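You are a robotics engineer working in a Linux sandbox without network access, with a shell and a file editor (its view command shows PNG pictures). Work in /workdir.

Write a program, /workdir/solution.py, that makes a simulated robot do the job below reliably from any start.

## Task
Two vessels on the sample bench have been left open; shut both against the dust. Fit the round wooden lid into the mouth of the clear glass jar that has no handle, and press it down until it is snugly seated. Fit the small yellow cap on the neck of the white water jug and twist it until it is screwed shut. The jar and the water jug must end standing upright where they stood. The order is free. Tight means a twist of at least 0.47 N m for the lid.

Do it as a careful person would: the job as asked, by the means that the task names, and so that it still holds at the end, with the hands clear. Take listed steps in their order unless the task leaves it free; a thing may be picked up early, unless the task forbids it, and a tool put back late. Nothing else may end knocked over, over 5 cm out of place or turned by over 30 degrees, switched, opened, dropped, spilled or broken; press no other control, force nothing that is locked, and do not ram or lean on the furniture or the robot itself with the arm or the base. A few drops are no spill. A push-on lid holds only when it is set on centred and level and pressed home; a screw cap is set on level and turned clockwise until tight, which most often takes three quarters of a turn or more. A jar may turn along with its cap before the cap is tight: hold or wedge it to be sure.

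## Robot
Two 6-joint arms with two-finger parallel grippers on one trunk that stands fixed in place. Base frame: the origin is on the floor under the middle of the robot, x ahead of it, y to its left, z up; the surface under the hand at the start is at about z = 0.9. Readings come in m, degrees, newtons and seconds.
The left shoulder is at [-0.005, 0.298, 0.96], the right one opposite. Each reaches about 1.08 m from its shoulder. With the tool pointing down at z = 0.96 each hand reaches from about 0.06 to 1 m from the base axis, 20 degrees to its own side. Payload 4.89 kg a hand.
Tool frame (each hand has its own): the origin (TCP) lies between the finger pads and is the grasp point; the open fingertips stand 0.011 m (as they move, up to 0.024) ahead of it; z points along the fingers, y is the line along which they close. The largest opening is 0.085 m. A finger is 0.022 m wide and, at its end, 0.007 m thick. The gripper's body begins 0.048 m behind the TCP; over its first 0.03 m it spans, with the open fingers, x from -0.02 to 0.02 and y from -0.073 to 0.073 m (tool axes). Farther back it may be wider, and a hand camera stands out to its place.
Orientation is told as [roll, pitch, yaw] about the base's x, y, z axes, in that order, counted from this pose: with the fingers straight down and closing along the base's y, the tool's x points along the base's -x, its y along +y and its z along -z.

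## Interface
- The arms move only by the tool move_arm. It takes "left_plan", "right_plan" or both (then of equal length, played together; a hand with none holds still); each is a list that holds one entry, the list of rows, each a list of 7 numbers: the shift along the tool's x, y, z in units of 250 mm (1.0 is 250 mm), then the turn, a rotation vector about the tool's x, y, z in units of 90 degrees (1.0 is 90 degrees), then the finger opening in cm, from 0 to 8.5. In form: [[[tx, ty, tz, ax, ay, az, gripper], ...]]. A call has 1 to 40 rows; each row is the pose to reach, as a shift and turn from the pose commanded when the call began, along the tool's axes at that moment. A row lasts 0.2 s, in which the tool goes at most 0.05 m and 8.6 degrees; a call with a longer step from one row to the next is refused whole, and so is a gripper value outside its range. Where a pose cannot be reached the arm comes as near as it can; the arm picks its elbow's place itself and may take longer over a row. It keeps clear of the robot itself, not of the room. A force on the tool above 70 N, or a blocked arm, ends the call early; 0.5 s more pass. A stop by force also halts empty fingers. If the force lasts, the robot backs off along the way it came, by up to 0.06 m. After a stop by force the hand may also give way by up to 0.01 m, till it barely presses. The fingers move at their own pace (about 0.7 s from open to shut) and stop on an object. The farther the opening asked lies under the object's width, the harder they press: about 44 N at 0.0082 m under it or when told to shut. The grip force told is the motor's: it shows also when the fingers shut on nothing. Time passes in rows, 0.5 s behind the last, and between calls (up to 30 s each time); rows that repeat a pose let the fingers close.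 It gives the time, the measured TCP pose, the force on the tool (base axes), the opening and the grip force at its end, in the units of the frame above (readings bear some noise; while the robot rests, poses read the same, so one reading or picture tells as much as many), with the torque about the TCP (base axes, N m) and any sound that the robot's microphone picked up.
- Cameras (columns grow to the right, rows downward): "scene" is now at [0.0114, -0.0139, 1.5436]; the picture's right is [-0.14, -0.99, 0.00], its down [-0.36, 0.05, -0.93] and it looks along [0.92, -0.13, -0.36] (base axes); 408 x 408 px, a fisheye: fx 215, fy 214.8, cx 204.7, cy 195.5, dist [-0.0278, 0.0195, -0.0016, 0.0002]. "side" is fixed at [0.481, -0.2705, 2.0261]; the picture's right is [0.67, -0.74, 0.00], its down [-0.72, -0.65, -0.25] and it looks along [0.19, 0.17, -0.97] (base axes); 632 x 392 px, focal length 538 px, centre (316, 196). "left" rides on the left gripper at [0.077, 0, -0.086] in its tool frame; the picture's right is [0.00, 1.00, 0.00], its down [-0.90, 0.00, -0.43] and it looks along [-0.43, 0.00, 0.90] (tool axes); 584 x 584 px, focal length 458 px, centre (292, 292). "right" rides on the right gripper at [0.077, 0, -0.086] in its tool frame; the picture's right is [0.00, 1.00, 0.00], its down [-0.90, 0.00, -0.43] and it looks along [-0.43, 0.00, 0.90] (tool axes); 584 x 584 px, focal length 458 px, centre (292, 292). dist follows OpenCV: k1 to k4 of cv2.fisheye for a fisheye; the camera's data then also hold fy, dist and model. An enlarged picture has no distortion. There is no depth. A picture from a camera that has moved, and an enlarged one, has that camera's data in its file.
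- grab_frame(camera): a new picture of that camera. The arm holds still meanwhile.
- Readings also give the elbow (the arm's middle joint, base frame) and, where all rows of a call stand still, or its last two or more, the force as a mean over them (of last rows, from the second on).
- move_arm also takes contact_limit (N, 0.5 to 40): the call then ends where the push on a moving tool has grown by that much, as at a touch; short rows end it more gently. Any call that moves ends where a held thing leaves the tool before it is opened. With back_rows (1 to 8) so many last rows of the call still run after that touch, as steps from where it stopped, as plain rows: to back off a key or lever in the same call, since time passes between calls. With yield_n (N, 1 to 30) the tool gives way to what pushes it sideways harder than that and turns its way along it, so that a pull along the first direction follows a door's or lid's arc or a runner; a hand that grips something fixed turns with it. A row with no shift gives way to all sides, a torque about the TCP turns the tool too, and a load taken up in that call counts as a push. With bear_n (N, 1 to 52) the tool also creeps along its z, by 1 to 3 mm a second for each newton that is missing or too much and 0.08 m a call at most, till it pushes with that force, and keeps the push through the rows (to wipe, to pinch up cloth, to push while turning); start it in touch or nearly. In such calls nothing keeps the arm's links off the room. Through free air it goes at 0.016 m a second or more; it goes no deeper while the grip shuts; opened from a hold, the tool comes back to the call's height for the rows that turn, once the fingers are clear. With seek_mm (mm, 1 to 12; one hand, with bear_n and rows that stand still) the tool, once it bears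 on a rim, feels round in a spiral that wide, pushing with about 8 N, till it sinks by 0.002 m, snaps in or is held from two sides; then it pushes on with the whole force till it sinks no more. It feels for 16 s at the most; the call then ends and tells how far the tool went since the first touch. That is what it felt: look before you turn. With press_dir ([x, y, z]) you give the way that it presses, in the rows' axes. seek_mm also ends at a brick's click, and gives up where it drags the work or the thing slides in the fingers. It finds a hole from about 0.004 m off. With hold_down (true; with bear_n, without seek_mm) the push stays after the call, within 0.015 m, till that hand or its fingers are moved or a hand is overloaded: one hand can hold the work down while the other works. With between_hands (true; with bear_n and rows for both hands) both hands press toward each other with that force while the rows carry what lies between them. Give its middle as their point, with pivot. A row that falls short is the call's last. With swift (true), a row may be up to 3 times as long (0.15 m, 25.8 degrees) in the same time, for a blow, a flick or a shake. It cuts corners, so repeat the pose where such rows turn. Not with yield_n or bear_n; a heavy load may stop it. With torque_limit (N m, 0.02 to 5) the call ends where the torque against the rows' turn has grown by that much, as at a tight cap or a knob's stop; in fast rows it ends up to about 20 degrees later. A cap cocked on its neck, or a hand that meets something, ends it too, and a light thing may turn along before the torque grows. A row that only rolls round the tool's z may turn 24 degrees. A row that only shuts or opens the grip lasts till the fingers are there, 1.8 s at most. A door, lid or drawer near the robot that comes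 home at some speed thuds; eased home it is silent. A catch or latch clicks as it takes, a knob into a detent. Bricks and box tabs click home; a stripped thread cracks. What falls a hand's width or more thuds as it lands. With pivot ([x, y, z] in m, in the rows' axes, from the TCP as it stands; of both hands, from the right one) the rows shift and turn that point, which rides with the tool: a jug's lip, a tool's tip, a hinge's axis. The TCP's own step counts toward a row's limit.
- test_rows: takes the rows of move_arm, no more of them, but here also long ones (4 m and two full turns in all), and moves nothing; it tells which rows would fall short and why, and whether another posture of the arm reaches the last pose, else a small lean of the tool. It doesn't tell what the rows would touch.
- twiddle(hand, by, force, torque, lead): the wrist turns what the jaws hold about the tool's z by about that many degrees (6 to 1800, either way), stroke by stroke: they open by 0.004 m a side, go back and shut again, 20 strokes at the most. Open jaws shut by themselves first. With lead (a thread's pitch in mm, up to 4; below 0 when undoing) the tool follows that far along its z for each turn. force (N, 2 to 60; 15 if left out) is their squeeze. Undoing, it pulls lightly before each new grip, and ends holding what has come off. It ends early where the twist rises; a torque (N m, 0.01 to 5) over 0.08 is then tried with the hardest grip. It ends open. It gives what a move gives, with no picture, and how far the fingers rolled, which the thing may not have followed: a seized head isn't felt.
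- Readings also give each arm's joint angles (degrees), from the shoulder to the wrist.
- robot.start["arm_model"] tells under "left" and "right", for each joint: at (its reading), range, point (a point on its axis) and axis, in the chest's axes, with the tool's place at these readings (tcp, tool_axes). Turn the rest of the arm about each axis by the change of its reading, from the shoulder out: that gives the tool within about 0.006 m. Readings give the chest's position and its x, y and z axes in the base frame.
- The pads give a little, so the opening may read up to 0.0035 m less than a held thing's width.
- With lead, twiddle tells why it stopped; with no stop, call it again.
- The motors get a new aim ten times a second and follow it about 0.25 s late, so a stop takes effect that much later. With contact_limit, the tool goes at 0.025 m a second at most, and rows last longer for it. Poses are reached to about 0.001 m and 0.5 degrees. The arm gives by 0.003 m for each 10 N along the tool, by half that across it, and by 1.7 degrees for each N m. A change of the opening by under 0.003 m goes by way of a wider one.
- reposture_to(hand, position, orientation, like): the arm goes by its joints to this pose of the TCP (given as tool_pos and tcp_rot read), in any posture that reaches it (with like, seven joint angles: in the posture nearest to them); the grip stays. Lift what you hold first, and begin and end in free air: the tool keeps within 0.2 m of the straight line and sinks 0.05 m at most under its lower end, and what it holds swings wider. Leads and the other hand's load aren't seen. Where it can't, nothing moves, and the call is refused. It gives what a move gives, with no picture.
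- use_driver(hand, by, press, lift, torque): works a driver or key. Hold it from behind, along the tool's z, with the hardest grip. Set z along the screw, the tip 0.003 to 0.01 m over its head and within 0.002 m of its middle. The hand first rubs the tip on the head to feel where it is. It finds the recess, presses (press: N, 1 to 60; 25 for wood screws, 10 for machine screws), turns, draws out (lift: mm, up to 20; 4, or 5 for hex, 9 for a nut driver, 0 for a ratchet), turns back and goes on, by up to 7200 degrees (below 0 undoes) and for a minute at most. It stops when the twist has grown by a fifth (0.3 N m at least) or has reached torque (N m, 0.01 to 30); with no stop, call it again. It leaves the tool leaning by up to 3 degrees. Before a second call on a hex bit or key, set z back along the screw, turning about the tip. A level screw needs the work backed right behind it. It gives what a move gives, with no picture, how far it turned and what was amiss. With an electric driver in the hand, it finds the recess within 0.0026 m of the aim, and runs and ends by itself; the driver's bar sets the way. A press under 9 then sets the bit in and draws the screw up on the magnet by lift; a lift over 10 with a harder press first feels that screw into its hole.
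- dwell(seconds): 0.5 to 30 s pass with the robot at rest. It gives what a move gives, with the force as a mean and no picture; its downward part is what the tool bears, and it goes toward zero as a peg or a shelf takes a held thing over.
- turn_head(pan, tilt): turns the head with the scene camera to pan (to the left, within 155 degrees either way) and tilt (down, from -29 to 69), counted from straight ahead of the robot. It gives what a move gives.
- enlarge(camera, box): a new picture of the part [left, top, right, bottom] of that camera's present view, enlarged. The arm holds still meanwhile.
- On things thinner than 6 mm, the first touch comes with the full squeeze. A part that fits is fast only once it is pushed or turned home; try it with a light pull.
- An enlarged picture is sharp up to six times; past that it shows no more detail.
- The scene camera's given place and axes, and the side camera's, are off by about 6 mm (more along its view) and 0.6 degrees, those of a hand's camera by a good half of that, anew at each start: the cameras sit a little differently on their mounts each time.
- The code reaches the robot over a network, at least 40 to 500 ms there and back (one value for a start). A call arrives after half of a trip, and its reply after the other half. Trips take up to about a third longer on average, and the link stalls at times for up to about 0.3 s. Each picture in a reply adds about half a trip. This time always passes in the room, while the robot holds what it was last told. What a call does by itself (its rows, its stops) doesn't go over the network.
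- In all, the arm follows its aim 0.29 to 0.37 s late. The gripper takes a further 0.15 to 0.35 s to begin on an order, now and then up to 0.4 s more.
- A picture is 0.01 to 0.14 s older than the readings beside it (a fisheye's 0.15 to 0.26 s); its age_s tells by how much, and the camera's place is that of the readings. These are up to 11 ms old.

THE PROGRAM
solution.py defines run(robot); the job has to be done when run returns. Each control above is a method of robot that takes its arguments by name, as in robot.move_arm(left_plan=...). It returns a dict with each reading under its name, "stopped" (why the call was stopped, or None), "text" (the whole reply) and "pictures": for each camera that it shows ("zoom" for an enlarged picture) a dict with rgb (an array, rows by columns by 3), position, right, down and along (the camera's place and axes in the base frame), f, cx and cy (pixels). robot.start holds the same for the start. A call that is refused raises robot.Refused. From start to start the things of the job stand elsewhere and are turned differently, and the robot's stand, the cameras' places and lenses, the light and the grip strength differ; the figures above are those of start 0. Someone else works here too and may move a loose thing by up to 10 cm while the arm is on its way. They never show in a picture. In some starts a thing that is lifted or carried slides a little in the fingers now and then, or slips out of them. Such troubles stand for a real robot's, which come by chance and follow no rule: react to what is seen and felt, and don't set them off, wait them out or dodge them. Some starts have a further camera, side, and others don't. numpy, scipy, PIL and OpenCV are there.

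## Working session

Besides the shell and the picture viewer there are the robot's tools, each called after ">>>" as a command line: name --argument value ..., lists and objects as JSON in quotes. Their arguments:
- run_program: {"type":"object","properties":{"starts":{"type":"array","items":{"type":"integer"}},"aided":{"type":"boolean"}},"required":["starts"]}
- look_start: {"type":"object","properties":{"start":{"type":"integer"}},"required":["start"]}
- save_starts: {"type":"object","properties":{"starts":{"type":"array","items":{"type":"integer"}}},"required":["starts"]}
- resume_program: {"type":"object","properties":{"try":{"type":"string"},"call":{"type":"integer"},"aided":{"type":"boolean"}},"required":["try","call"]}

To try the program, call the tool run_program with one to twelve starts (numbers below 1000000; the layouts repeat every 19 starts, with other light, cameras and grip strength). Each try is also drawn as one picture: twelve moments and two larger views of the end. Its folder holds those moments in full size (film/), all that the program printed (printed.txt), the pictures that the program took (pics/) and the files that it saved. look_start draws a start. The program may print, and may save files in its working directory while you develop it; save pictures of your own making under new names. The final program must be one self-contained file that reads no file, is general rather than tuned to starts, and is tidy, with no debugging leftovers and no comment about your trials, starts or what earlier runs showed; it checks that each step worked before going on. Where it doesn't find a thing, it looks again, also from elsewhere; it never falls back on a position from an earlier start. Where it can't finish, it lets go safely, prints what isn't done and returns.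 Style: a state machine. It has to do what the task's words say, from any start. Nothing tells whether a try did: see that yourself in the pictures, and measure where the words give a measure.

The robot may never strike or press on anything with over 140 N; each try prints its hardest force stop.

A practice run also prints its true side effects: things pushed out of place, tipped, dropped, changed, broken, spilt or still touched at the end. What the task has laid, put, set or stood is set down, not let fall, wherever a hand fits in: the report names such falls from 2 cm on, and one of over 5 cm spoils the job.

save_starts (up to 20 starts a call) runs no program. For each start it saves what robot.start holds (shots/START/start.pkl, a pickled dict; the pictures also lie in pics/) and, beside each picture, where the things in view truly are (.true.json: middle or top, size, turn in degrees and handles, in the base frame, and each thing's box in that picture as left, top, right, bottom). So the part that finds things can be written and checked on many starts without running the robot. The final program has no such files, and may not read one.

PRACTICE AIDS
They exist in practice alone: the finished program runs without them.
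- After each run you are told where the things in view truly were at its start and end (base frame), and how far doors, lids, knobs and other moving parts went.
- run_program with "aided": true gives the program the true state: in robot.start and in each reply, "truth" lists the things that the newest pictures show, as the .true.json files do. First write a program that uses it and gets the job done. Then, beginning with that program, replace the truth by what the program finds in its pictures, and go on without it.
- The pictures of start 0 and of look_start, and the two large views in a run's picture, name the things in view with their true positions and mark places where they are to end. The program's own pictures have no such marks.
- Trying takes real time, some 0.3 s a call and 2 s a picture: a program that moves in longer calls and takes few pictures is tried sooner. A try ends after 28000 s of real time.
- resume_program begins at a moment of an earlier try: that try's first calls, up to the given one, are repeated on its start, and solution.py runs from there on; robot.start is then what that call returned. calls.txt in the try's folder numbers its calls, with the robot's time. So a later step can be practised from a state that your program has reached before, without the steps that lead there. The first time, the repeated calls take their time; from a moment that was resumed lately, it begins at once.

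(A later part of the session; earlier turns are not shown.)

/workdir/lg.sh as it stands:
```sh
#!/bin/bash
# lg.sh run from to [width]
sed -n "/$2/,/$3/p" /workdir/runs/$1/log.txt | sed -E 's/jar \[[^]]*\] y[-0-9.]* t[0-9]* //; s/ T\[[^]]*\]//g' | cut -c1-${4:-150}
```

```bash
cd /workdir; echo 109; ./lg.sh 053_start109 "== grasp_lid #18" "== survey" 250 | grep -v -e search -e look | head -30; echo 108;  ./lg.sh 053_start108 "== grasp_lid #18" "== survey" 220 | grep -v -e search -e look | tail -12
```

```text
109
== grasp_lid #18
  #19 t50 L [0.5958, 0.1724, 1.0036] [0.2, -11.9, -170.1] F[0.0, 0.5, -0.1] w0.0502 g0.1 R [0.465, 0.1486, 1.0078] [0.2, -12.3, 10.1] F[-0.8, -0.2, 1.2] w0.05 g0.0 
  #22 t53 L [0.5937, 0.174, 0.9554] [0.2, -11.9, -170.1] F[0.1, 0.6, -0.1] w0.0502 g0.0 R [0.4674, 0.1464, 0.955] [0.1, -11.5, 10.1] F[0.3, -0.3, 0.0] w0.05 g0.0 
  #23 t55 L [0.5958, 0.1704, 0.9363] [-0.2, -12.3, -170.0] F[-0.2, 0.6, 0.1] w0.0502 g0.1 R [0.4663, 0.1498, 0.9367] [-0.2, -12.0, 10.2] F[0.1, 0.1, 0.6] w0.05 g0.0 
  #24 t58 L [0.5873, 0.1705, 0.9384] [-0.1, -11.7, -169.8] F[4.6, 0.7, -0.2] w0.0502 g0.0 R [0.4749, 0.151, 0.9364] [-0.2, -11.8, 10.2] F[-5.0, -0.7, 1.2] w0.0506 g0.9 
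   clasp [ 0.5308  0.1599  0.917  10.      0.      0.    ] sq 4.8 sh -0.1 gap -5.0 skew -0.0
  #25 t60 L [0.5868, 0.1699, 0.9391] [-0.1, -11.3, -170.0] F[11.7, 2.7, -0.7] w0.0502 g1.0 R [0.475, 0.1513, 0.936] [0.0, -11.5, 9.7] F[-11.1, -2.1, 1.6] w0.0506 g2.3 
   clasp [ 0.5308  0.1599  0.917  10.      0.      0.    ] sq 11.6 sh 0.4 gap -7.0 skew 0.0
  #26 t61 L [0.5863, 0.1698, 0.9387] [-0.1, -11.1, -170.0] F[15.4, 4.4, 1.0] w0.0506 g0.9 R [0.4748, 0.1512, 0.9361] [0.1, -11.3, 9.8] F[-14.8, -2.2, 1.3] w0.0506 g2.2 
   clasp [ 0.5308  0.1599  0.917  10.      0.      0.    ] sq 15.4 sh 0.6 gap -8.1 skew 0.1
  #27 t63 L [0.5863, 0.17, 0.9399] [-0.1, -10.9, -169.9] F[18.1, 3.4, -0.5] w0.0506 g1.3 R [0.475, 0.1512, 0.936] [0.1, -11.1, 9.9] F[-19.4, -3.4, 3.1] w0.0506 g2.8 
   clasp [ 0.5308  0.1599  0.917  10.      0.      0.    ] sq 19.1 sh 0.1 gap -8.4 skew 0.1
  #28 t68 L [0.5858, 0.1707, 1.1426] [0.0, -11.1, -169.7] F[20.9, 2.9, -0.2] w0.0506 g6.7 R [0.4748, 0.1513, 1.1397] [0.0, -10.9, 10.0] F[-21.4, -1.7, -0.9] w0.0512 g3.4 
   clasp [ 0.5308  0.1599  1.122  10.      0.      0.    ] sq 21.2 sh -1.4 gap -8.1 skew -0.1
== hover_lid #28
  #29 t72 L [0.5335, 0.0727, 1.1433] [-0.2, -10.5, -169.7] F[9.1, 1.7, 0.6] w0.0506 g0.9 R [0.4217, 0.0531, 1.1381] [-0.1, -10.9, 9.9] F[-9.2, -2.5, -0.1] w0.0512 g0.4 ['stopped in row 14 (left hand): the held thing left the tool; the commanded pose 
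   clasp [ 0.4776  0.0635  1.122  10.      0.      0.    ] sq 9.4 sh 0.5 gap -10.1 skew 0.0

TROUBLE the hands were stopped while they carried the lid
== let_go #29
  #30 t74 L [0.5334, 0.0742, 1.1421] [0.1, -11.3, -169.7] F[25.6, 3.3, 0.5] w0.0509 g7.7 R [0.4217, 0.0544, 1.1409] [-0.1, -11.2, 10.1] F[-25.2, -4.1, -0.3] w0.0484 g3.0 
   clasp [ 0.4776  0.0635  1.122  10.      0.      0.    ] sq 25.7 sh -0.8 gap -8.7 skew -0.1
  #31 t77 L [0.5867, 0.1722, 1.1405] [0.1, -11.4, -169.9] F[23.0, 4.6, -0.5] w0.0506 g7.4 R [0.4751, 0.1523, 1.1402] [0.0, -11.3, 10.0] F[-23.4, -4.7, -0.9] w0.0484 g4.1 
   clasp [ 0.5308  0.1599  1.122  10.      0.      0.    ] sq 23.7 sh 0.6 gap -7.7 skew -0.0
  #32 t83 L [0.5864, 0.1718, 0.9437] [0.1, -11.5, -170.0] F[20.3, 3.9, 0.3] w0.0506 g7.3 R [0.4745, 0.152, 0.9428] [-0.1, -11.3, 9.9] F[-20.5, -3.8, -0.1] w0.0487 g3.5 
   clasp [ 0.5308  0.1599  0.925  10.      0.      0.    ] sq 20.8 sh 0.2 gap -7.6 skew 0.0
  #33 t84 L [0.5859, 0.1716, 0.9416] [0.1, -11.5, -170.0] F[19.1, 5.4, -0.5] w0.0506 g6.2 R [0.4738, 0.1522, 0.9416] [-0.1, -11.4, 9.9] F[-19.3, -5.0, 0.7] w0.0487 g4.7 
   clasp [ 0.5308  0.1599  0.923  10.      0.      0.    ] sq 19.8 sh 1.8 gap -7.6 skew 0.3
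  #34 t86 L [0.5859, 0.1713, 0.9401] [0.1, -11.4, -170.0] F[20.9, 4.3, -0.2] w0.0506 g6.3 R [0.4738, 0.1518, 0.9398] [-0.1, -11.4, 10.0] F[-20.4, -4.1, 0.9] w0.0487 g4.1 
   clasp [ 0.5308  0.1599  0.921  10.      0.      0.    ] sq 21.1 sh 0.6 gap -7.3 skew 0.4
108
   clasp [ 0.5301  0.2101  0.917  10.      0.      0.    ] sq 9.9 sh 0.3 gap -7.0 skew 0.0
  #26 t63 L [0.5857, 0.2203, 0.936] [0.1, -11.4, -170.2] F[16.3, 3.8, -0.2] w0.0508 g1.6 R [0.474, 0.201, 0.9359] [0.0, -11.5, 10.2] F[-17.6, -4.6, 1.2] w0.051 g2.7 
   clasp [ 0.5301  0.2101  0.917  10.      0.      0.    ] sq 17.4 sh 1.2 gap -7.6 skew 0.2
  #27 t69 L [0.582, 0.2192, 1.1399] [-0.1, -12.1, -170.4] F[-1.1, -0.2, -0.4] w0.0501 g0.0 R [0.4776, 0.2025, 1.1416] [0.1, -12.2, 10.2] F[-0.1, 0.3, -0.3] w0.0503 g0.1 ['heard: thud']
<#27 thud>
   clasp [ 0.5301  0.2101  1.122  10.      0.      0.    ] sq -0.5 sh -0.2 gap -9.6 skew 0.2

TROUBLE the lid slipped from the hands
== let_go #27
  #28 t72 L [0.5948, 0.2208, 1.1406] [-0.1, -12.1, -169.9] F[-0.4, 0.3, 1.3] w0.0501 g0.1 R [0.465, 0.1973, 1.1414] [0.1, -12.2, 10.2] F[1.2, -0.8, 1.5] w0.0503 g0.1 
  #29 t72 L [0.5962, 0.2208, 1.1697] [-0.1, -12.0, -169.9] F[0.5, 0.2, -0.3] w0.0501 g0.1 R [0.4637, 0.1975, 1.1701] [0.1, -12.2, 10.2] F[0.8, 0.5, -0.1] w0.0498 g0.1 
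== survey #29
```

```bash
cd /workdir; sed -n '/== tighten_cap #144/,$p' runs/053_start108/log.txt | grep -v -e search -e look -e twist | cut -c1-125; echo; ./lg.sh 053_start103 "== hover_cap #69" "== run_cap_down" 260
```

```text
== tighten_cap #144
  #145 t331 R [0.4661, -0.2613, 1.1695] [0.1, -22.1, 45.6] F[0.5, -0.4, -1.1] T[-0.02, -0.01, -0.03] w0.0625 g0.1 
  #146 t332 R [0.4696, -0.2546, 1.1695] [-0.1, -20.1, 46.8] F[0.0, 0.7, 0.6] T[0.01, -0.01, -0.01] w0.0625 g0.1 
  #148 t334 R [0.4702, -0.2552, 1.1469] [-0.1, -20.2, 46.8] F[0.6, -0.5, -0.3] T[0.01, 0.01, 0.0] w0.0324 g0.2 
  #149 t338 R [0.4716, -0.2536, 1.1273] [-0.1, -20.1, 46.8] F[-0.5, -0.1, 0.2] T[0.0, 0.05, 0.0] w0.0324 g0.1 ['stopped in ro
(top -2.0)
  #150 t340 R [0.4711, -0.2539, 1.1272] [0.0, -20.5, 46.8] F[0.0, 2.9, 26.7] T[0.09, 0.11, 0.0] w0.0256 g0.0 
  #151 t342 R [0.4708, -0.2533, 1.1256] [-0.4, -20.8, 46.9] F[2.9, 4.8, 45.7] T[0.08, 0.09, -0.09] w0.0337 g10.1 
  #152 t344 R [0.4707, -0.2528, 1.1251] [-0.8, -20.8, 47.0] F[-1.2, 2.4, 63.7] T[-0.02, 0.13, -0.1] w0.0351 g16.9 
  #153 t346 R [0.4715, -0.2536, 1.1253] [0.3, -20.9, 47.1] F[-2.1, 0.5, 63.3] T[0.03, 0.25, -0.1] w0.0351 g16.8 
  #154 t347 R [0.4709, -0.2534, 1.1252] [-0.6, -21.1, 43.1] F[0.6, 1.0, 59.5] T[-0.24, -0.01, 0.4] w0.0345 g15.0 
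  #155 t348 R [0.4716, -0.2535, 1.1251] [0.0, -21.3, 38.3] F[1.5, 2.2, 64.6] T[-0.19, -0.06, 0.46] w0.0353 g16.4 
  #156 t349 R [0.4728, -0.2537, 1.1247] [-0.3, -21.4, 33.5] F[4.4, 1.3, 57.6] T[-0.18, -0.08, 0.43] w0.0353 g16.0 
  #157 t351 R [0.4739, -0.2541, 1.1251] [0.3, -20.5, 32.4] F[0.3, 0.1, 38.3] T[-0.11, 0.07, 0.17] w0.034 g9.0 
  #158 t354 R [0.474, -0.254, 1.1257] [0.6, -20.1, 32.1] F[-0.8, -2.3, 15.2] T[-0.12, 0.04, 0.01] w0.0323 g2.5 
  #159 t356 R [0.4737, -0.2538, 1.1269] [1.0, -20.0, 32.0] F[0.2, -0.2, 3.0] T[0.01, -0.01, -0.02] w0.0312 g0.1 
  #160 t357 R [0.4751, -0.2543, 1.1417] [1.0, -19.9, 32.0] F[-0.2, 0.3, 0.2] T[0.04, -0.01, 0.0] w0.0354 g0.1 ['stopped in ro
  #161 t358 R [0.4744, -0.2541, 1.1695] [0.8, -20.1, 32.1] F[-0.5, 0.9, -0.7] T[0.01, -0.01, -0.03] w0.0329 g0.1 

== tighten_cap #161
  #162 t360 R [0.4704, -0.2545, 1.1696] [-0.1, -20.1, 46.9] F[-0.4, 0.2, 0.5] T[0.01, -0.02, 0.0] w0.0619 g0.0 
  #164 t361 R [0.4701, -0.2553, 1.1434] [-0.1, -20.0, 46.9] F[0.2, -0.4, -0.1] T[0.01, -0.02, 0.0] w0.0329 g0.1 
  #165 t365 R [0.4705, -0.2535, 1.1271] [-0.1, -20.0, 46.9] F[-0.9, -1.1, 0.4] T[0.04, -0.01, -0.02] w0.0329 g0.1 ['stopped i
(top -2.2)
  #166 t368 R [0.4694, -0.2534, 1.1257] [0.1, -20.8, 47.1] F[0.3, 2.9, 27.9] T[0.08, 0.04, -0.03] w0.034 g4.7 
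  #167 t370 R [0.4696, -0.2528, 1.1249] [-0.2, -20.6, 47.0] F[-3.8, 3.3, 48.9] T[0.06, 0.3, -0.02] w0.0362 g12.5 
  #168 t372 R [0.4694, -0.253, 1.125] [-0.2, -21.2, 47.1] F[-3.5, 2.6, 62.6] T[0.13, 0.36, -0.06] w0.0355 g16.5 
  #169 t374 R [0.4694, -0.2528, 1.1249] [-0.4, -21.1, 47.1] F[-5.8, 0.6, 64.0] T[0.01, 0.37, -0.09] w0.0355 g17.1 
  #170 t375 R [0.4695, -0.2528, 1.125] [-0.6, -21.5, 43.3] F[-0.3, 5.8, 59.6] T[-0.04, 0.05, 0.52] w0.0355 g14.6 
  #171 t376 R [0.4713, -0.2534, 1.1249] [-0.1, -21.3, 38.2] F[3.0, 2.5, 59.2] T[-0.15, -0.05, 0.43] w0.0355 g15.5 
  #172 t379 R [0.4721, -0.2537, 1.1252] [0.6, -20.6, 37.2] F[0.4, 0.2, 38.0] T[-0.05, 0.05, 0.04] w0.0347 g9.2 
  #173 t380 R [0.4717, -0.2535, 1.1256] [0.7, -20.1, 37.1] F[3.2, -1.5, 14.9] T[-0.15, -0.05, 0.01] w0.0328 g1.8 
  #174 t382 R [0.473, -0.2541, 1.1271] [0.5, -20.0, 37.2] F[0.6, -2.4, 4.5] T[-0.16, -0.06, -0.01] w0.0332 g1.5 ['stopped in 
  #175 t384 R [0.4727, -0.2541, 1.1279] [0.9, -19.9, 37.1] F[-0.1, 0.3, -0.4] T[-0.03, 0.01, -0.02] w0.0326 g0.0 
  #176 t385 R [0.4725, -0.2551, 1.169] [0.8, -19.9, 37.1] F[-0.6, -0.5, -0.1] T[-0.01, 0.0, -0.01] w0.0326 g0.0 

== tighten_cap #176
  #177 t386 R [0.4704, -0.2551, 1.1696] [0.1, -20.0, 47.0] F[0.2, 0.0, 0.7] T[-0.02, 0.03, 0.01] w0.0629 g0.1 
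  #179 t388 R [0.4707, -0.2552, 1.146] [0.2, -20.0, 47.0] F[0.7, 0.1, 0.8] T[0.03, -0.05, 0.05] w0.0329 g0.0 
  #180 t392 R [0.4711, -0.2532, 1.1273] [0.2, -19.9, 46.5] F[-0.8, -0.4, 1.4] T[-0.04, -0.02, -0.01] w0.0329 g0.3 ['stopped i
(top -2.0)
  #181 t394 R [0.4699, -0.2526, 1.1269] [0.0, -20.2, 46.6] F[-3.8, 5.5, 27.6] T[0.14, 0.15, -0.03] w0.0245 g8.2 
  #182 t397 R [0.4701, -0.252, 1.1246] [-0.4, -20.6, 46.7] F[-2.6, 2.9, 45.6] T[-0.02, 0.24, -0.01] w0.0384 g12.7 
  #183 t399 R [0.4698, -0.2519, 1.1251] [-0.9, -21.2, 46.8] F[-1.9, 4.3, 64.4] T[0.05, 0.14, -0.11] w0.0356 g16.6 
  #184 t400 R [0.4702, -0.2521, 1.1251] [-0.4, -20.9, 46.8] F[0.0, -0.9, 61.0] T[-0.06, 0.11, -0.23] w0.0352 g16.2 
  #185 t402 R [0.4711, -0.2525, 1.1247] [0.0, -21.2, 43.1] F[-0.8, 4.8, 62.0] T[0.01, 0.11, 0.47] w0.0356 g16.6 
  #186 t403 R [0.4726, -0.2525, 1.1244] [-0.1, -21.3, 37.9] F[2.5, 0.2, 61.0] T[-0.23, -0.01, 0.37] w0.0365 g18.5 
  #187 t405 R [0.473, -0.2526, 1.1249] [0.1, -20.7, 37.2] F[-1.6, -2.2, 41.6] T[-0.33, 0.06, 0.08] w0.0343 g10.6 
  #188 t407 R [0.4724, -0.2527, 1.1259] [0.3, -20.5, 36.9] F[2.2, 0.4, 19.5] T[-0.14, -0.1, 0.07] w0.0317 g3.0 
  #189 t409 R [0.4723, -0.2522, 1.1269] [0.9, -20.0, 36.5] F[1.1, 1.0, 3.4] T[-0.01, 0.03, 0.0] w0.0302 g0.1 
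  #190 t410 R [0.4732, -0.2524, 1.1359] [1.0, -19.9, 36.5] F[0.4, -0.1, -0.6] T[-0.02, 0.01, 0.02] w0.0353 g0.0 ['stopped in 
  #191 t411 R [0.4738, -0.2527, 1.169] [0.9, -19.9, 36.5] F[0.0, -0.4, -0.1] T[0.02, -0.02, -0.01] w0.0325 g0.1 
== retire #191
  #192 t414 L [0.36, 0.36, 1.2413] [-0.2, 0.0, -0.3] F[0.1, -0.9, -0.6] T[0.03, -0.01, 0.01] w0.0851 g0.0 R [0.3574, -0.359, 

== hover_cap #69
  #70 t156 R [0.4815, -0.0993, 1.1708] [0.0, -34.0, -5.0] F[0.3, -0.1, 0.6] w0.0474 g28.4 
  #71 look right
   follow [ 9.4717 -0.     26.1791] 34.0 err 
  #72 t159 R [0.8822, -0.0999, 1.1721] [-0.2, -34.0, 21.3] F[0.2, -0.5, 1.1] w0.047 g27.3 
  #73 look right
   follow [ 9.4717 -0.     26.1791] 34.0 err 
   search hollow 1.086 [ 0.89   -0.0947] 0.73
   search hollow 1.086 [ 0.8903 -0.0947] 0.74
== set_cap #73
  #74 t162 R [0.8821, -0.0999, 1.132] [-0.2, -33.9, 21.2] F[0.0, 0.5, -0.5] w0.047 g27.5 
  #75 t164 R [0.8828, -0.1018, 1.1262] [-0.2, -33.9, 21.2] F[0.7, -0.1, 1.0] w0.047 g27.2 ['stopped in row 7 (right hand): the force on the tool changed by as much as was asked; the commanded pose now l']
  #76 t181 R [0.8832, -0.1061, 1.1256] [0.9, -35.6, 20.0] F[5.5, 3.5, 7.0] w0.0476 g27.4 ['the right tool went since the first touch: [0.0005, -0.0045, 0.0]']
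(seek)

AGAIN the cap did not go over the jug's neck
== look_for_neck #76
  #77 t182 R [0.8841, -0.1054, 1.164] [0.6, -34.7, 20.3] F[0.0, 0.2, -0.5] w0.0469 g27.9 
  #78 t184 R [0.8219, -0.0886, 1.2315] [-0.7, -19.6, -8.3] F[-0.4, 0.3, -0.6] w0.0469 g27.2 
  #79 look right
   follow [ 9.4717 -0.     26.1791] 34.0 err 
  #80 t187 R [0.8359, -0.1636, 1.2263] [0.2, -25.0, 51.0] F[0.2, 1.0, -0.2] w0.0469 g27.0 
  #81 look right
   follow [ 9.3826 -0.     25.7989] 39.3 err 
   search hollow 1.086 [ 0.89   -0.0981] 0.73
   search hollow 1.086 [ 0.89   -0.0981] 0.73
   spot jug moved 1.2 err [ 0.8887 -0.098 ]
== hover_cap #81
  #82 look right
   follow [ 9.3826 -0.     25.7989] 39.3 err 
  #83 t190 R [0.8797, -0.1011, 1.169] [-0.3, -39.4, 21.0] F[0.0, -0.1, -0.4] w0.0469 g27.5 
  #84 look right
   follow [ 9.2949  0.     25.4743] 47.7 err 
   search hollow 1.086 [ 0.888  -0.0983] 0.91
   search hollow 1.086 [ 0.888  -0.0983] 0.91
== set_cap #84
  #85 t193 R [0.8769, -0.1018, 1.1299] [0.4, -47.5, 20.6] F[0.7, -0.1, -0.2] w0.0469 g27.0 
  #86 t195 R [0.8762, -0.1024, 1.1218] [0.2, -47.8, 20.8] F[0.3, 0.0, 0.7] w0.0469 g26.9 ['stopped in row 9 (right hand): the force on the tool changed by as much as was asked; the commanded pose now l']
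  #87 t200 R [0.8789, -0.102, 1.1064] [0.3, -48.0, 20.8] F[-0.1, -0.1, 0.4] w0.0469 g27.2 ['the right tool went since the first touch: [0.0025, 0.0002, -0.0151]', 'stopped in row 3 (right hand): it sank and bears again, or is held from two sides; the commanded
(seek)
  #88 t202 R [0.8789, -0.102, 1.1064] [0.3, -48.0, 20.8] F[0.0, 0.0, 0.4] w0.0619 g0.1 
== run_cap_down #88
```

>>> run_program --starts '[110,111,112,113,114,115,116,117,118,2001,2002,2003]'

```text
start 110: the program ran to its end; ended at 281 s after 134 calls; force stops 0; side effects: none; picture: runs/054_start110/film.png
truly, at the start (base frame, m): sample jar middle [0.479, -0.012, 0.982], turned -13.0 degrees; deionised water jug middle [0.82, -0.3, 0.999], turned -91.0 degrees; measuring jug middle [0.53, -0.451, 0.972], turned -70.0 degrees; lid middle [0.49, -0.2, 0.911], turned 90.0 degrees; lid middle [0.53, 0.16, 0.913], turned 90.0 degrees; sponge middle [0.49, 0.3, 0.916]
truly, at the end (base frame, m): sample jar middle [0.51, -0.105, 0.982], turned -11.0 degrees; deionised water jug middle [0.818, -0.3, 0.999], turned -96.0 degrees; measuring jug middle [0.53, -0.451, 0.972], turned -70.0 degrees; lid middle [0.509, -0.105, 1.068], turned 88.0 degrees; sponge middle [0.49, 0.3, 0.916]; sample scale tare button middle [0.666, 0.31, 0.964], slid to -0.0 (shut 0.0, open 0.002)
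truly, parts that move: sample scale tare button slides from 0 (shut) to 2 (open) mm: -0 at the start, -0 to -0 on the way, -0 at the end; spray bottle trigger turns from 0 (shut) to 20 (open) degrees: -0 at the start, -0 to -0 on the way, -0 at the end; left sample bench drawer slides from 0 (shut) to 415 (open) mm: 0 at the start, 0 to 0 on the way, 0 at the end; right sample bench drawer slides from 0 (shut) to 415 (open) mm: 0 at the start, 0 to 0 on the way, 0 at the end
survey#0 grasp_lid#18 
AGAIN the jar kept moving seat_lid#41 <#51 snap> (top -0.4) grasp_cap#67 set_cap#78 run_cap_down#81 tighten_cap#117 (top -2.0) The jar is shut.
The jug is shut.
twists [-0.25, 0.54, 0.68] cpu 20

start 111: the program ran to its end; ended at 288 s after 127 calls; force stops 0; side effects: none; picture: runs/054_start111/film.png
truly, at the start (base frame, m): sample jar middle [0.548, 0.027, 0.982], turned -52.0 degrees; deionised water jug middle [0.828, -0.25, 0.999], turned -127.0 degrees; lid middle [0.53, 0.21, 0.913], turned 90.0 degrees; sponge middle [0.49, 0.35, 0.916]; lid middle [0.49, -0.15, 0.911], turned 90.0 degrees; sample scale tare button middle [0.666, 0.36, 0.964], slid to -0.0 (shut 0.0, open 0.002); measuring jug middle [0.53, -0.418, 0.972], turned -70.0 degrees; rubber stamp middle [0.73, 0.083, 0.939], turned -90.0 degrees
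truly, at the end (base frame, m): sample jar middle [0.548, 0.027, 0.982], turned -53.0 degrees; deionised water jug middle [0.827, -0.25, 0.999], turned -129.0 degrees; measuring jug middle [0.53, -0.418, 0.972], turned -70.0 degrees; sponge middle [0.49, 0.35, 0.916]; sample scale tare button middle [0.666, 0.36, 0.964], slid to -0.0 (shut 0.0, open 0.002); lid middle [0.548, 0.027, 1.068], turned 89.0 degrees
truly, parts that move: sample scale tare button slides from 0 (shut) to 2 (open) mm: -0 at the start, -0 to -0 on the way, -0 at the end; left sample bench drawer slides from 0 (shut) to 415 (open) mm: 0 at the start, 0 to 0 on the way, 0 at the end; right sample bench drawer slides from 0 (shut) to 415 (open) mm: 0 at the start, 0 to 0 on the way, 0 at the end
survey#0 grasp_lid#18 seat_lid#34 <#45 snap> (top -0.4) grasp_cap#61 set_cap#72 (seek) run_cap_down#76 tighten_cap#111 (top -1.7) The jar is shut.
The jug is shut.
twists [-0.23, 0.48, 0.62] cpu 19

start 112: the program ran to its end; ended at 264 s after 130 calls; force stops 0; side effects: none; picture: runs/054_start112/film.png
truly, at the start (base frame, m): sample jar middle [0.494, 0.049, 0.982], turned -61.0 degrees; deionised water jug middle [0.778, -0.177, 0.999], turned -100.0 degrees; measuring jug middle [0.48, -0.336, 0.972], turned -70.0 degrees; lid middle [0.44, -0.15, 0.911], turned 90.0 degrees; lid middle [0.48, 0.21, 0.913], turned 90.0 degrees; sponge middle [0.44, 0.35, 0.916]
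truly, at the end (base frame, m): sample jar middle [0.494, 0.049, 0.982], turned -61.0 degrees; deionised water jug middle [0.778, -0.177, 0.999], turned -102.0 degrees; measuring jug middle [0.48, -0.336, 0.972], turned -70.0 degrees; sponge middle [0.44, 0.35, 0.916]; sample scale tare button middle [0.616, 0.36, 0.964], slid to -0.0 (shut 0.0, open 0.002); lid middle [0.495, 0.049, 1.068], turned 92.0 degrees
truly, parts that move: sample scale tare button slides from 0 (shut) to 2 (open) mm: -0 at the start, -0 to -0 on the way, -0 at the end; spray bottle trigger turns from 0 (shut) to 20 (open) degrees: -0 at the start, -0 to -0 on the way, -0 at the end; left sample bench drawer slides from 0 (shut) to 415 (open) mm: 0 at the start, 0 to 0 on the way, 0 at the end; right sample bench drawer slides from 0 (shut) to 415 (open) mm: 0 at the start, 0 to 0 on the way, 0 at the end
survey#0 grasp_lid#18 seat_lid#34 <#45 snap> (top -0.4) grasp_cap#61 set_cap#72 run_cap_down#75 tighten_cap#110 (top -1.9) The jar is shut.
The jug is shut.
twists [0.58, 0.61, 0.56] cpu 18

start 113: the program ran to its end; ended at 275 s after 128 calls; force stops 0; side effects: none; picture: runs/054_start113/film.png
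truly, at the start (base frame, m): sample jar middle [0.425, 0.024, 0.982], turned -165.0 degrees; deionised water jug middle [0.77, -0.303, 0.999], turned -115.0 degrees; measuring jug middle [0.48, -0.326, 0.972], turned -70.0 degrees; lid middle [0.44, -0.15, 0.911], turned 90.0 degrees; lid middle [0.48, 0.21, 0.913], turned 90.0 degrees
truly, at the end (base frame, m): sample jar middle [0.425, 0.024, 0.982], turned -165.0 degrees; deionised water jug middle [0.769, -0.303, 0.999], turned -116.0 degrees; measuring jug middle [0.48, -0.326, 0.972], turned -70.0 degrees; sponge middle [0.44, 0.35, 0.916]; sample scale tare button middle [0.616, 0.36, 0.964], slid to -0.0 (shut 0.0, open 0.002); lid middle [0.425, 0.024, 1.068], turned 91.0 degrees; lid middle [0.769, -0.303, 1.091], turned -125.0 degrees
truly, parts that move: sample scale tare button slides from 0 (shut) to 2 (open) mm: -0 at the start, -0 to -0 on the way, -0 at the end; bottom left reference sample cabinet drawer slides from 0 (shut) to 125 (open) mm: 0 at the start, 0 to 0 on the way, 0 at the end; left sample bench drawer slides from 0 (shut) to 415 (open) mm: 0 at the start, 0 to 0 on the way, 0 at the end; right sample bench drawer slides from 0 (shut) to 415 (open) mm: 0 at the start, 0 to 0 on the way, 0 at the end; analyser hood turns from 0 (shut) to 95 (open) degrees: -0 at the start, -0 to -0 on the way, -0 at the end
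survey#0 grasp_lid#18 seat_lid#34 <#45 snap> (top -0.6) grasp_cap#61 set_cap#72 run_cap_down#75 tighten_cap#110 (top -1.9) The jar is shut.
The jug is shut.
twists [0.45, 0.55, 0.66] cpu 19

start 114: the program did not end by itself; ended at 11 s after 9 calls; force stops 0; side effects: none; picture: runs/054_start114/film.png
truly, at the start (base frame, m): sample jar middle [0.599, 0.01, 0.982], turned 109.0 degrees; deionised water jug middle [0.853, -0.358, 0.999], turned -86.0 degrees; lid middle [0.58, 0.16, 0.913], turned 90.0 degrees; measuring jug middle [0.624, -0.42, 0.972], turned -70.0 degrees; lid middle [0.54, -0.2, 0.911], turned 90.0 degrees; sponge middle [0.54, 0.3, 0.916]
truly, at the end (base frame, m): sample jar middle [0.599, 0.01, 0.982], turned 109.0 degrees; deionised water jug middle [0.853, -0.358, 0.999], turned -86.0 degrees; measuring jug middle [0.624, -0.42, 0.972], turned -70.0 degrees; sponge middle [0.54, 0.3, 0.916]; sample scale tare button middle [0.716, 0.31, 0.964], slid to -0.0 (shut 0.0, open 0.002); lid middle [0.54, -0.2, 0.911], turned 90.0 degrees; lid middle [0.58, 0.16, 0.913], turned 90.0 degrees
truly, parts that move: sample scale tare button slides from 0 (shut) to 2 (open) mm: -0 at the start, -0 to -0 on the way, -0 at the end
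survey#0

start 115: the program ran to its end; ended at 284 s after 129 calls; force stops 0; side effects: none; picture: runs/054_start115/film.png
truly, at the start (base frame, m): sample jar middle [0.444, 0.032, 0.982], turned 60.0 degrees; deionised water jug middle [0.825, -0.086, 0.999], turned 74.0 degrees; measuring jug middle [0.494, -0.32, 0.972], turned -70.0 degrees; lid middle [0.49, -0.1, 0.911], turned 90.0 degrees; lid middle [0.53, 0.26, 0.913], turned 90.0 degrees
truly, at the end (base frame, m): sample jar middle [0.444, 0.032, 0.982], turned 60.0 degrees; deionised water jug middle [0.825, -0.086, 0.999], turned 72.0 degrees; measuring jug middle [0.494, -0.32, 0.972], turned -70.0 degrees; sponge middle [0.49, 0.4, 0.916]; lid middle [0.444, 0.032, 1.068], turned 90.0 degrees; sample scale tare button middle [0.666, 0.41, 0.964], slid to -0.0 (shut 0.0, open 0.002)
truly, parts that move: sample scale tare button slides from 0 (shut) to 2 (open) mm: -0 at the start, -0 to -0 on the way, -0 at the end; spray bottle trigger turns from 0 (shut) to 20 (open) degrees: -0 at the start, -0 to -0 on the way, -0 at the end; analyser hood turns from 0 (shut) to 95 (open) degrees: -0 at the start, -0 to -0 on the way, -0 at the end; left sample bench drawer slides from 0 (shut) to 415 (open) mm: 0 at the start, 0 to 0 on the way, 0 at the end; right sample bench drawer slides from 0 (shut) to 415 (open) mm: 0 at the start, 0 to 0 on the way, 0 at the end
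survey#0 grasp_lid#18 seat_lid#35 <#46 snap> (top -0.6) grasp_cap#62 set_cap#73 run_cap_down#76 tighten_cap#111 (top -1.9) The jar is shut.
The jug is shut.
twists [0.49, 0.59, 0.58] cpu 19

start 116: the program ran to its end; ended at 282 s after 128 calls; force stops 0; side effects: none; picture: runs/054_start116/film.png
truly, at the start (base frame, m): sample jar middle [0.533, 0.007, 0.982], turned 80.0 degrees; deionised water jug middle [0.821, -0.095, 0.999], turned -164.0 degrees; measuring jug middle [0.58, -0.308, 0.972], turned -70.0 degrees; lid middle [0.54, -0.15, 0.911], turned 90.0 degrees; lid middle [0.58, 0.21, 0.913], turned 90.0 degrees; sponge middle [0.54, 0.35, 0.916]; ink pad middle [0.76, 0.052, 0.908], turned -90.0 degrees; rubber stamp middle [0.78, 0.192, 0.939], turned -90.0 degrees
truly, at the end (base frame, m): sample jar middle [0.534, 0.007, 0.982], turned 78.0 degrees; deionised water jug middle [0.822, -0.095, 0.999], turned -165.0 degrees; measuring jug middle [0.58, -0.308, 0.972], turned -70.0 degrees; sponge middle [0.54, 0.35, 0.916]; lid middle [0.534, 0.006, 1.068], turned 88.0 degrees
truly, parts that move: sample scale tare button slides from 0 (shut) to 2 (open) mm: -0 at the start, -0 to -0 on the way, -0 at the end; spray bottle trigger turns from 0 (shut) to 20 (open) degrees: -0 at the start, -0 to -0 on the way, -0 at the end; left sample bench drawer slides from 0 (shut) to 415 (open) mm: 0 at the start, 0 to 0 on the way, 0 at the end; right sample bench drawer slides from 0 (shut) to 415 (open) mm: 0 at the start, 0 to 0 on the way, 0 at the end
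survey#0 grasp_lid#18 seat_lid#34 <#45 snap> (top -0.3) grasp_cap#61 set_cap#72 (seek) run_cap_down#76 tighten_cap#111 (top -2.0) The jar is shut.
The jug is shut.
twists [0.44, 0.6, 0.55] cpu 19

start 117: the program ran to its end; ended at 304 s after 142 calls; force stops 0; side effects: none; picture: runs/054_start117/film.png
truly, at the start (base frame, m): sample jar middle [0.51, 0.047, 0.982], turned 90.0 degrees; deionised water jug middle [0.521, -0.095, 0.999], turned -17.0 degrees; lid middle [0.49, -0.2, 0.911], turned 90.0 degrees; measuring jug middle [0.53, -0.343, 0.972], turned -70.0 degrees; lid middle [0.53, 0.16, 0.913], turned 90.0 degrees; sponge middle [0.49, 0.3, 0.916]
truly, at the end (base frame, m): sample jar middle [0.51, 0.047, 0.982], turned 90.0 degrees; deionised water jug middle [0.521, -0.095, 0.999], turned -19.0 degrees; measuring jug middle [0.53, -0.343, 0.972], turned -70.0 degrees; lid middle [0.521, -0.095, 1.091], turned -149.0 degrees; sponge middle [0.49, 0.3, 0.916]; lid middle [0.51, 0.047, 1.068], turned 87.0 degrees; sample scale tare button middle [0.666, 0.31, 0.964], slid to -0.0 (shut 0.0, open 0.002)
truly, parts that move: sample scale tare button slides from 0 (shut) to 2 (open) mm: -0 at the start, -0 to -0 on the way, -0 at the end; left sample bench drawer slides from 0 (shut) to 415 (open) mm: 0 at the start, 0 to 0 on the way, 0 at the end; right sample bench drawer slides from 0 (shut) to 415 (open) mm: 0 at the start, 0 to 0 on the way, 0 at the end
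survey#0 grasp_lid#20 seat_lid#37 <#47 snap> (top -0.4) grasp_cap#63 set_cap#74 (seek) 
AGAIN the cap did not go over the jug's neck look_for_neck#77 set_cap#85 (seek) run_cap_down#89 tighten_cap#124 (top -1.8) The jar is shut.
The jug is shut.
twists [0.43, 0.59, 0.68] cpu 20

start 118: the program ran to its end; ended at 281 s after 129 calls; force stops 0; side effects: none; picture: runs/054_start118/film.png
truly, at the start (base frame, m): sample jar middle [0.634, 0.173, 0.982], turned 170.0 degrees; deionised water jug middle [0.704, -0.102, 0.999], turned 76.0 degrees; lid middle [0.48, 0.26, 0.913], turned 90.0 degrees; sample scale tare button middle [0.616, 0.41, 0.964], slid to -0.0 (shut 0.0, open 0.002); sponge middle [0.44, 0.4, 0.916]; lid middle [0.44, -0.1, 0.911], turned 90.0 degrees; sample scale middle [0.76, 0.47, 1.11], turned -90.0 degrees; measuring jug middle [0.615, -0.32, 0.972], turned -70.0 degrees
truly, at the end (base frame, m): sample jar middle [0.634, 0.173, 0.982], turned 171.0 degrees; deionised water jug middle [0.704, -0.102, 0.999], turned 75.0 degrees; sponge middle [0.44, 0.4, 0.916]; lid middle [0.634, 0.173, 1.068], turned 71.0 degrees; measuring jug middle [0.615, -0.32, 0.972], turned -70.0 degrees; sample scale tare button middle [0.616, 0.41, 0.964], slid to -0.0 (shut 0.0, open 0.002)
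truly, parts that move: sample scale tare button slides from 0 (shut) to 2 (open) mm: -0 at the start, -0 to -0 on the way, -0 at the end; analyser hood turns from 0 (shut) to 95 (open) degrees: -0 at the start, -0 to -0 on the way, -0 at the end; left sample bench drawer slides from 0 (shut) to 415 (open) mm: 0 at the start, 0 to 0 on the way, 0 at the end; right sample bench drawer slides from 0 (shut) to 415 (open) mm: 0 at the start, 0 to 0 on the way, 0 at the end; spray bottle trigger turns from 0 (shut) to 20 (open) degrees: -0 at the start, -0 to -0 on the way, -0 at the end
survey#0 grasp_lid#18 seat_lid#36 <#46 snap> (top -0.3) grasp_cap#63 set_cap#74 run_cap_down#77 tighten_cap#112 (top -2.0) The jar is shut.
The jug is shut.
twists [-0.16, 0.47, 0.63] cpu 19

start 2001: the program ran to its end; ended at 302 s after 137 calls; force stops 0; side effects: none; picture: runs/054_start2001/film.png
truly, at the start (base frame, m): sample jar middle [0.508, 0.065, 0.982], turned -54.0 degrees; deionised water jug middle [0.762, -0.231, 0.999], turned -95.0 degrees; lid middle [0.53, 0.21, 0.913], turned 90.0 degrees; sponge middle [0.49, 0.35, 0.916]; sample scale tare button middle [0.666, 0.36, 0.964], slid to -0.0 (shut 0.0, open 0.002); lid middle [0.49, -0.15, 0.911], turned 90.0 degrees; rubber stamp middle [0.73, 0.046, 0.939], turned -90.0 degrees
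truly, at the end (base frame, m): sample jar middle [0.464, 0.034, 0.982], turned -55.0 degrees; deionised water jug middle [0.761, -0.232, 0.999], turned -98.0 degrees; measuring jug middle [0.53, -0.454, 0.972], turned -70.0 degrees; sponge middle [0.49, 0.35, 0.916]; lid middle [0.464, 0.034, 1.068], turned 89.0 degrees; sample scale tare button middle [0.666, 0.36, 0.964], slid to -0.0 (shut 0.0, open 0.002); lid middle [0.761, -0.232, 1.091], turned -173.0 degrees
truly, parts that move: sample scale tare button slides from 0 (shut) to 2 (open) mm: -0 at the start, -0 to -0 on the way, -0 at the end; left sample bench drawer slides from 0 (shut) to 415 (open) mm: 0 at the start, 0 to 0 on the way, 0 at the end; right sample bench drawer slides from 0 (shut) to 415 (open) mm: 0 at the start, 0 to 0 on the way, 0 at the end
survey#0 grasp_lid#18 
AGAIN the jar kept moving seat_lid#41 <#52 snap> (top -0.3) grasp_cap#68 set_cap#79 (seek) run_cap_down#83 tighten_cap#119 (top -1.9) The jar is shut.
The jug is shut.
twists [0.38, 0.58, 0.7] cpu 19

start 2002: the program ran to its end; ended at 283 s after 144 calls; force stops 0; side effects: none; picture: runs/054_start2002/film.png
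truly, at the start (base frame, m): sample jar middle [0.447, -0.01, 0.982], turned 78.0 degrees; deionised water jug middle [0.588, -0.229, 0.999], turned 81.0 degrees; measuring jug middle [0.579, -0.42, 0.972], turned -70.0 degrees; lid middle [0.48, 0.16, 0.913], turned 90.0 degrees; lid middle [0.44, -0.2, 0.911], turned 90.0 degrees; sponge middle [0.44, 0.3, 0.916]; sample scale tare button middle [0.616, 0.31, 0.964], slid to -0.0 (shut 0.0, open 0.002)
truly, at the end (base frame, m): sample jar middle [0.447, -0.01, 0.982], turned 78.0 degrees; deionised water jug middle [0.588, -0.229, 0.999], turned 79.0 degrees; lid middle [0.588, -0.229, 1.091], turned -170.0 degrees; sponge middle [0.44, 0.3, 0.916]; measuring jug middle [0.579, -0.42, 0.972], turned -70.0 degrees; sample scale tare button middle [0.616, 0.31, 0.964], slid to -0.0 (shut 0.0, open 0.002); lid middle [0.447, -0.01, 1.068], turned 90.0 degrees
truly, parts that move: sample scale tare button slides from 0 (shut) to 2 (open) mm: -0 at the start, -0 to -0 on the way, -0 at the end; left sample bench drawer slides from 0 (shut) to 415 (open) mm: 0 at the start, 0 to 0 on the way, 0 at the end; right sample bench drawer slides from 0 (shut) to 415 (open) mm: 0 at the start, 0 to 0 on the way, 0 at the end
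survey#0 grasp_lid#17 seat_lid#33 <#44 snap> (top -0.3) grasp_cap#61 set_cap#72 run_cap_down#75 tighten_cap#110 (top -2.1) 
AGAIN its twist came to only 0.52 N m tighten_cap#126 (top -2.0) The jar is shut.
The jug is shut.
twists [0.51, 0.61, 0.59] cpu 19

start 2003: the program ran to its end; ended at 320 s after 132 calls; force stops 0; side effects: none; picture: runs/054_start2003/film.png
truly, at the start (base frame, m): sample jar middle [0.555, 0.002, 0.982], turned 161.0 degrees; deionised water jug middle [0.889, -0.098, 0.999], turned -3.0 degrees; lid middle [0.53, 0.26, 0.913], turned 90.0 degrees; sponge middle [0.49, 0.4, 0.916]; measuring jug middle [0.53, -0.252, 0.972], turned -70.0 degrees; lid middle [0.49, -0.1, 0.911], turned 90.0 degrees; ink pad middle [0.71, 0.109, 0.908], turned -90.0 degrees; rubber stamp middle [0.73, 0.249, 0.939], turned -90.0 degrees
truly, at the end (base frame, m): sample jar middle [0.555, 0.002, 0.982], turned 161.0 degrees; deionised water jug middle [0.889, -0.099, 0.999], turned -6.0 degrees; measuring jug middle [0.53, -0.252, 0.972], turned -70.0 degrees; sponge middle [0.49, 0.4, 0.916]; lid middle [0.555, 0.002, 1.068], turned 89.0 degrees
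truly, parts that move: sample scale tare button slides from 0 (shut) to 2 (open) mm: -0 at the start, -0 to -0 on the way, -0 at the end; spray bottle trigger turns from 0 (shut) to 20 (open) degrees: -0 at the start, -0 to -0 on the way, -0 at the end; analyser hood turns from 0 (shut) to 95 (open) degrees: -0 at the start, -0 to -0 on the way, -0 at the end; left sample bench drawer slides from 0 (shut) to 415 (open) mm: 0 at the start, 0 to 0 on the way, 0 at the end; right sample bench drawer slides from 0 (shut) to 415 (open) mm: 0 at the start, 0 to 0 on the way, 0 at the end
survey#0 grasp_lid#18 seat_lid#35 <#46 snap> (top -0.4) grasp_cap#62 set_cap#73 run_cap_down#76 tighten_cap#113 (top -1.9) The jar is shut.
The jug is shut.
twists [0.59, 0.61, 0.72] cpu 19
```

```bash
cd /workdir; ls -la runs/054_start114 runs/054_start114/pics | head -50; cat runs/054_start114/printed.txt; echo; cat runs/054_start114/calls.txt | cut -c1-200; cut -c1-150 runs/054_start114/log.txt; dmesg 2>/dev/null | tail -5; free -m; nproc
```

```text
runs/054_start114:
total 976
drwxr-xr-x   4 agent agent   4096 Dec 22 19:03 .
drwxr-xr-x 111 agent agent   4096 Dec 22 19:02 ..
-rw-r--r--   1 agent agent    168 Jan  1  1970 calls.txt
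drwxr-xr-x   2 agent agent   4096 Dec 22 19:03 film
-rw-r--r--   1 agent agent 878885 Jan  1  1970 film.png
-rw-r--r--   1 agent agent    742 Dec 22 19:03 log.txt
drwxr-xr-x   2 agent agent   4096 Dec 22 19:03 pics
-rw-r--r--   1 agent agent      9 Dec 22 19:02 printed.txt
-rw-r--r--   1 agent agent  86382 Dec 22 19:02 solution.py

runs/054_start114/pics:
total 3916
drwxr-xr-x 2 agent agent   4096 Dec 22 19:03 .
drwxr-xr-x 4 agent agent   4096 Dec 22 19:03 ..
-rw-r--r-- 1 agent agent    192 Jan  1  1970 000_left.json
-rw-r--r-- 1 agent agent 386646 Jan  1  1970 000_left.png
-rw-r--r-- 1 agent agent    195 Jan  1  1970 000_right.json
-rw-r--r-- 1 agent agent 409316 Jan  1  1970 000_right.png
-rw-r--r-- 1 agent agent    276 Jan  1  1970 000_scene.json
-rw-r--r-- 1 agent agent 238085 Jan  1  1970 000_scene.png
-rw-r--r-- 1 agent agent    198 Jan  1  1970 000_side.json
-rw-r--r-- 1 agent agent 353520 Jan  1  1970 000_side.png
-rw-r--r-- 1 agent agent    195 Jan  1  1970 002_left.json
-rw-r--r-- 1 agent agent 398861 Jan  1  1970 002_left.png
-rw-r--r-- 1 agent agent    197 Jan  1  1970 003_right.json
-rw-r--r-- 1 agent agent 420702 Jan  1  1970 003_right.png
-rw-r--r-- 1 agent agent    197 Jan  1  1970 006_left.json
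-rw-r--r-- 1 agent agent 422055 Jan  1  1970 006_left.png
-rw-r--r-- 1 agent agent    200 Jan  1  1970 007_right.json
-rw-r--r-- 1 agent agent 443893 Jan  1  1970 007_right.png
-rw-r--r-- 1 agent agent    199 Jan  1  1970 010_left.json
-rw-r--r-- 1 agent agent 416221 Jan  1  1970 010_left.png
-rw-r--r-- 1 agent agent    198 Jan  1  1970 011_right.json
-rw-r--r-- 1 agent agent 448023 Jan  1  1970 011_right.png
survey#0 
1 1.6 s move_arm
2 1.8 s grab_frame
3 2.0 s grab_frame
4 5.2 s move_arm
5 5.4 s grab_frame
6 5.6 s grab_frame
7 10.9 s move_arm
8 11.0 s grab_frame
9 11.2 s grab_frame
== survey #0
  #1 t2 L [0.4216, 0.1408, 1.2675] [0.1, -8.0, 0.0] F[-0.1, 0.2, 0.6] T[0.01, -0.01, -0.02] w0.0851 g0.1 R [0.5402, -0.2184, 1.2809] [-0.1, -14.0, -0.
  #2 look left
  #3 look right
  #4 t5 L [0.5386, 0.1494, 1.2727] [0.1, 20.2, 55.1] F[0.2, 0.2, 0.4] T[-0.01, 0.02, -0.03] w0.0851 g0.0 R [0.5707, -0.2207, 1.2797] [-0.1, 14.9, -55.
  #5 look left
  #6 look right
  #7 t11 L [0.5314, 0.2799, 1.2696] [0.2, 0.0, -74.9] F[-0.7, 0.4, -0.2] T[0.0, 0.0, 0.01] w0.0851 g0.1 R [0.5992, -0.3092, 1.2697] [0.0, -0.2, 75.1] 
  #8 look left
  #9 look right
== find_things #9
               total        used        free      shared  buff/cache   available
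Mem:            3987         350        3630          13         225        3637
Swap:              0           0           0
2
```

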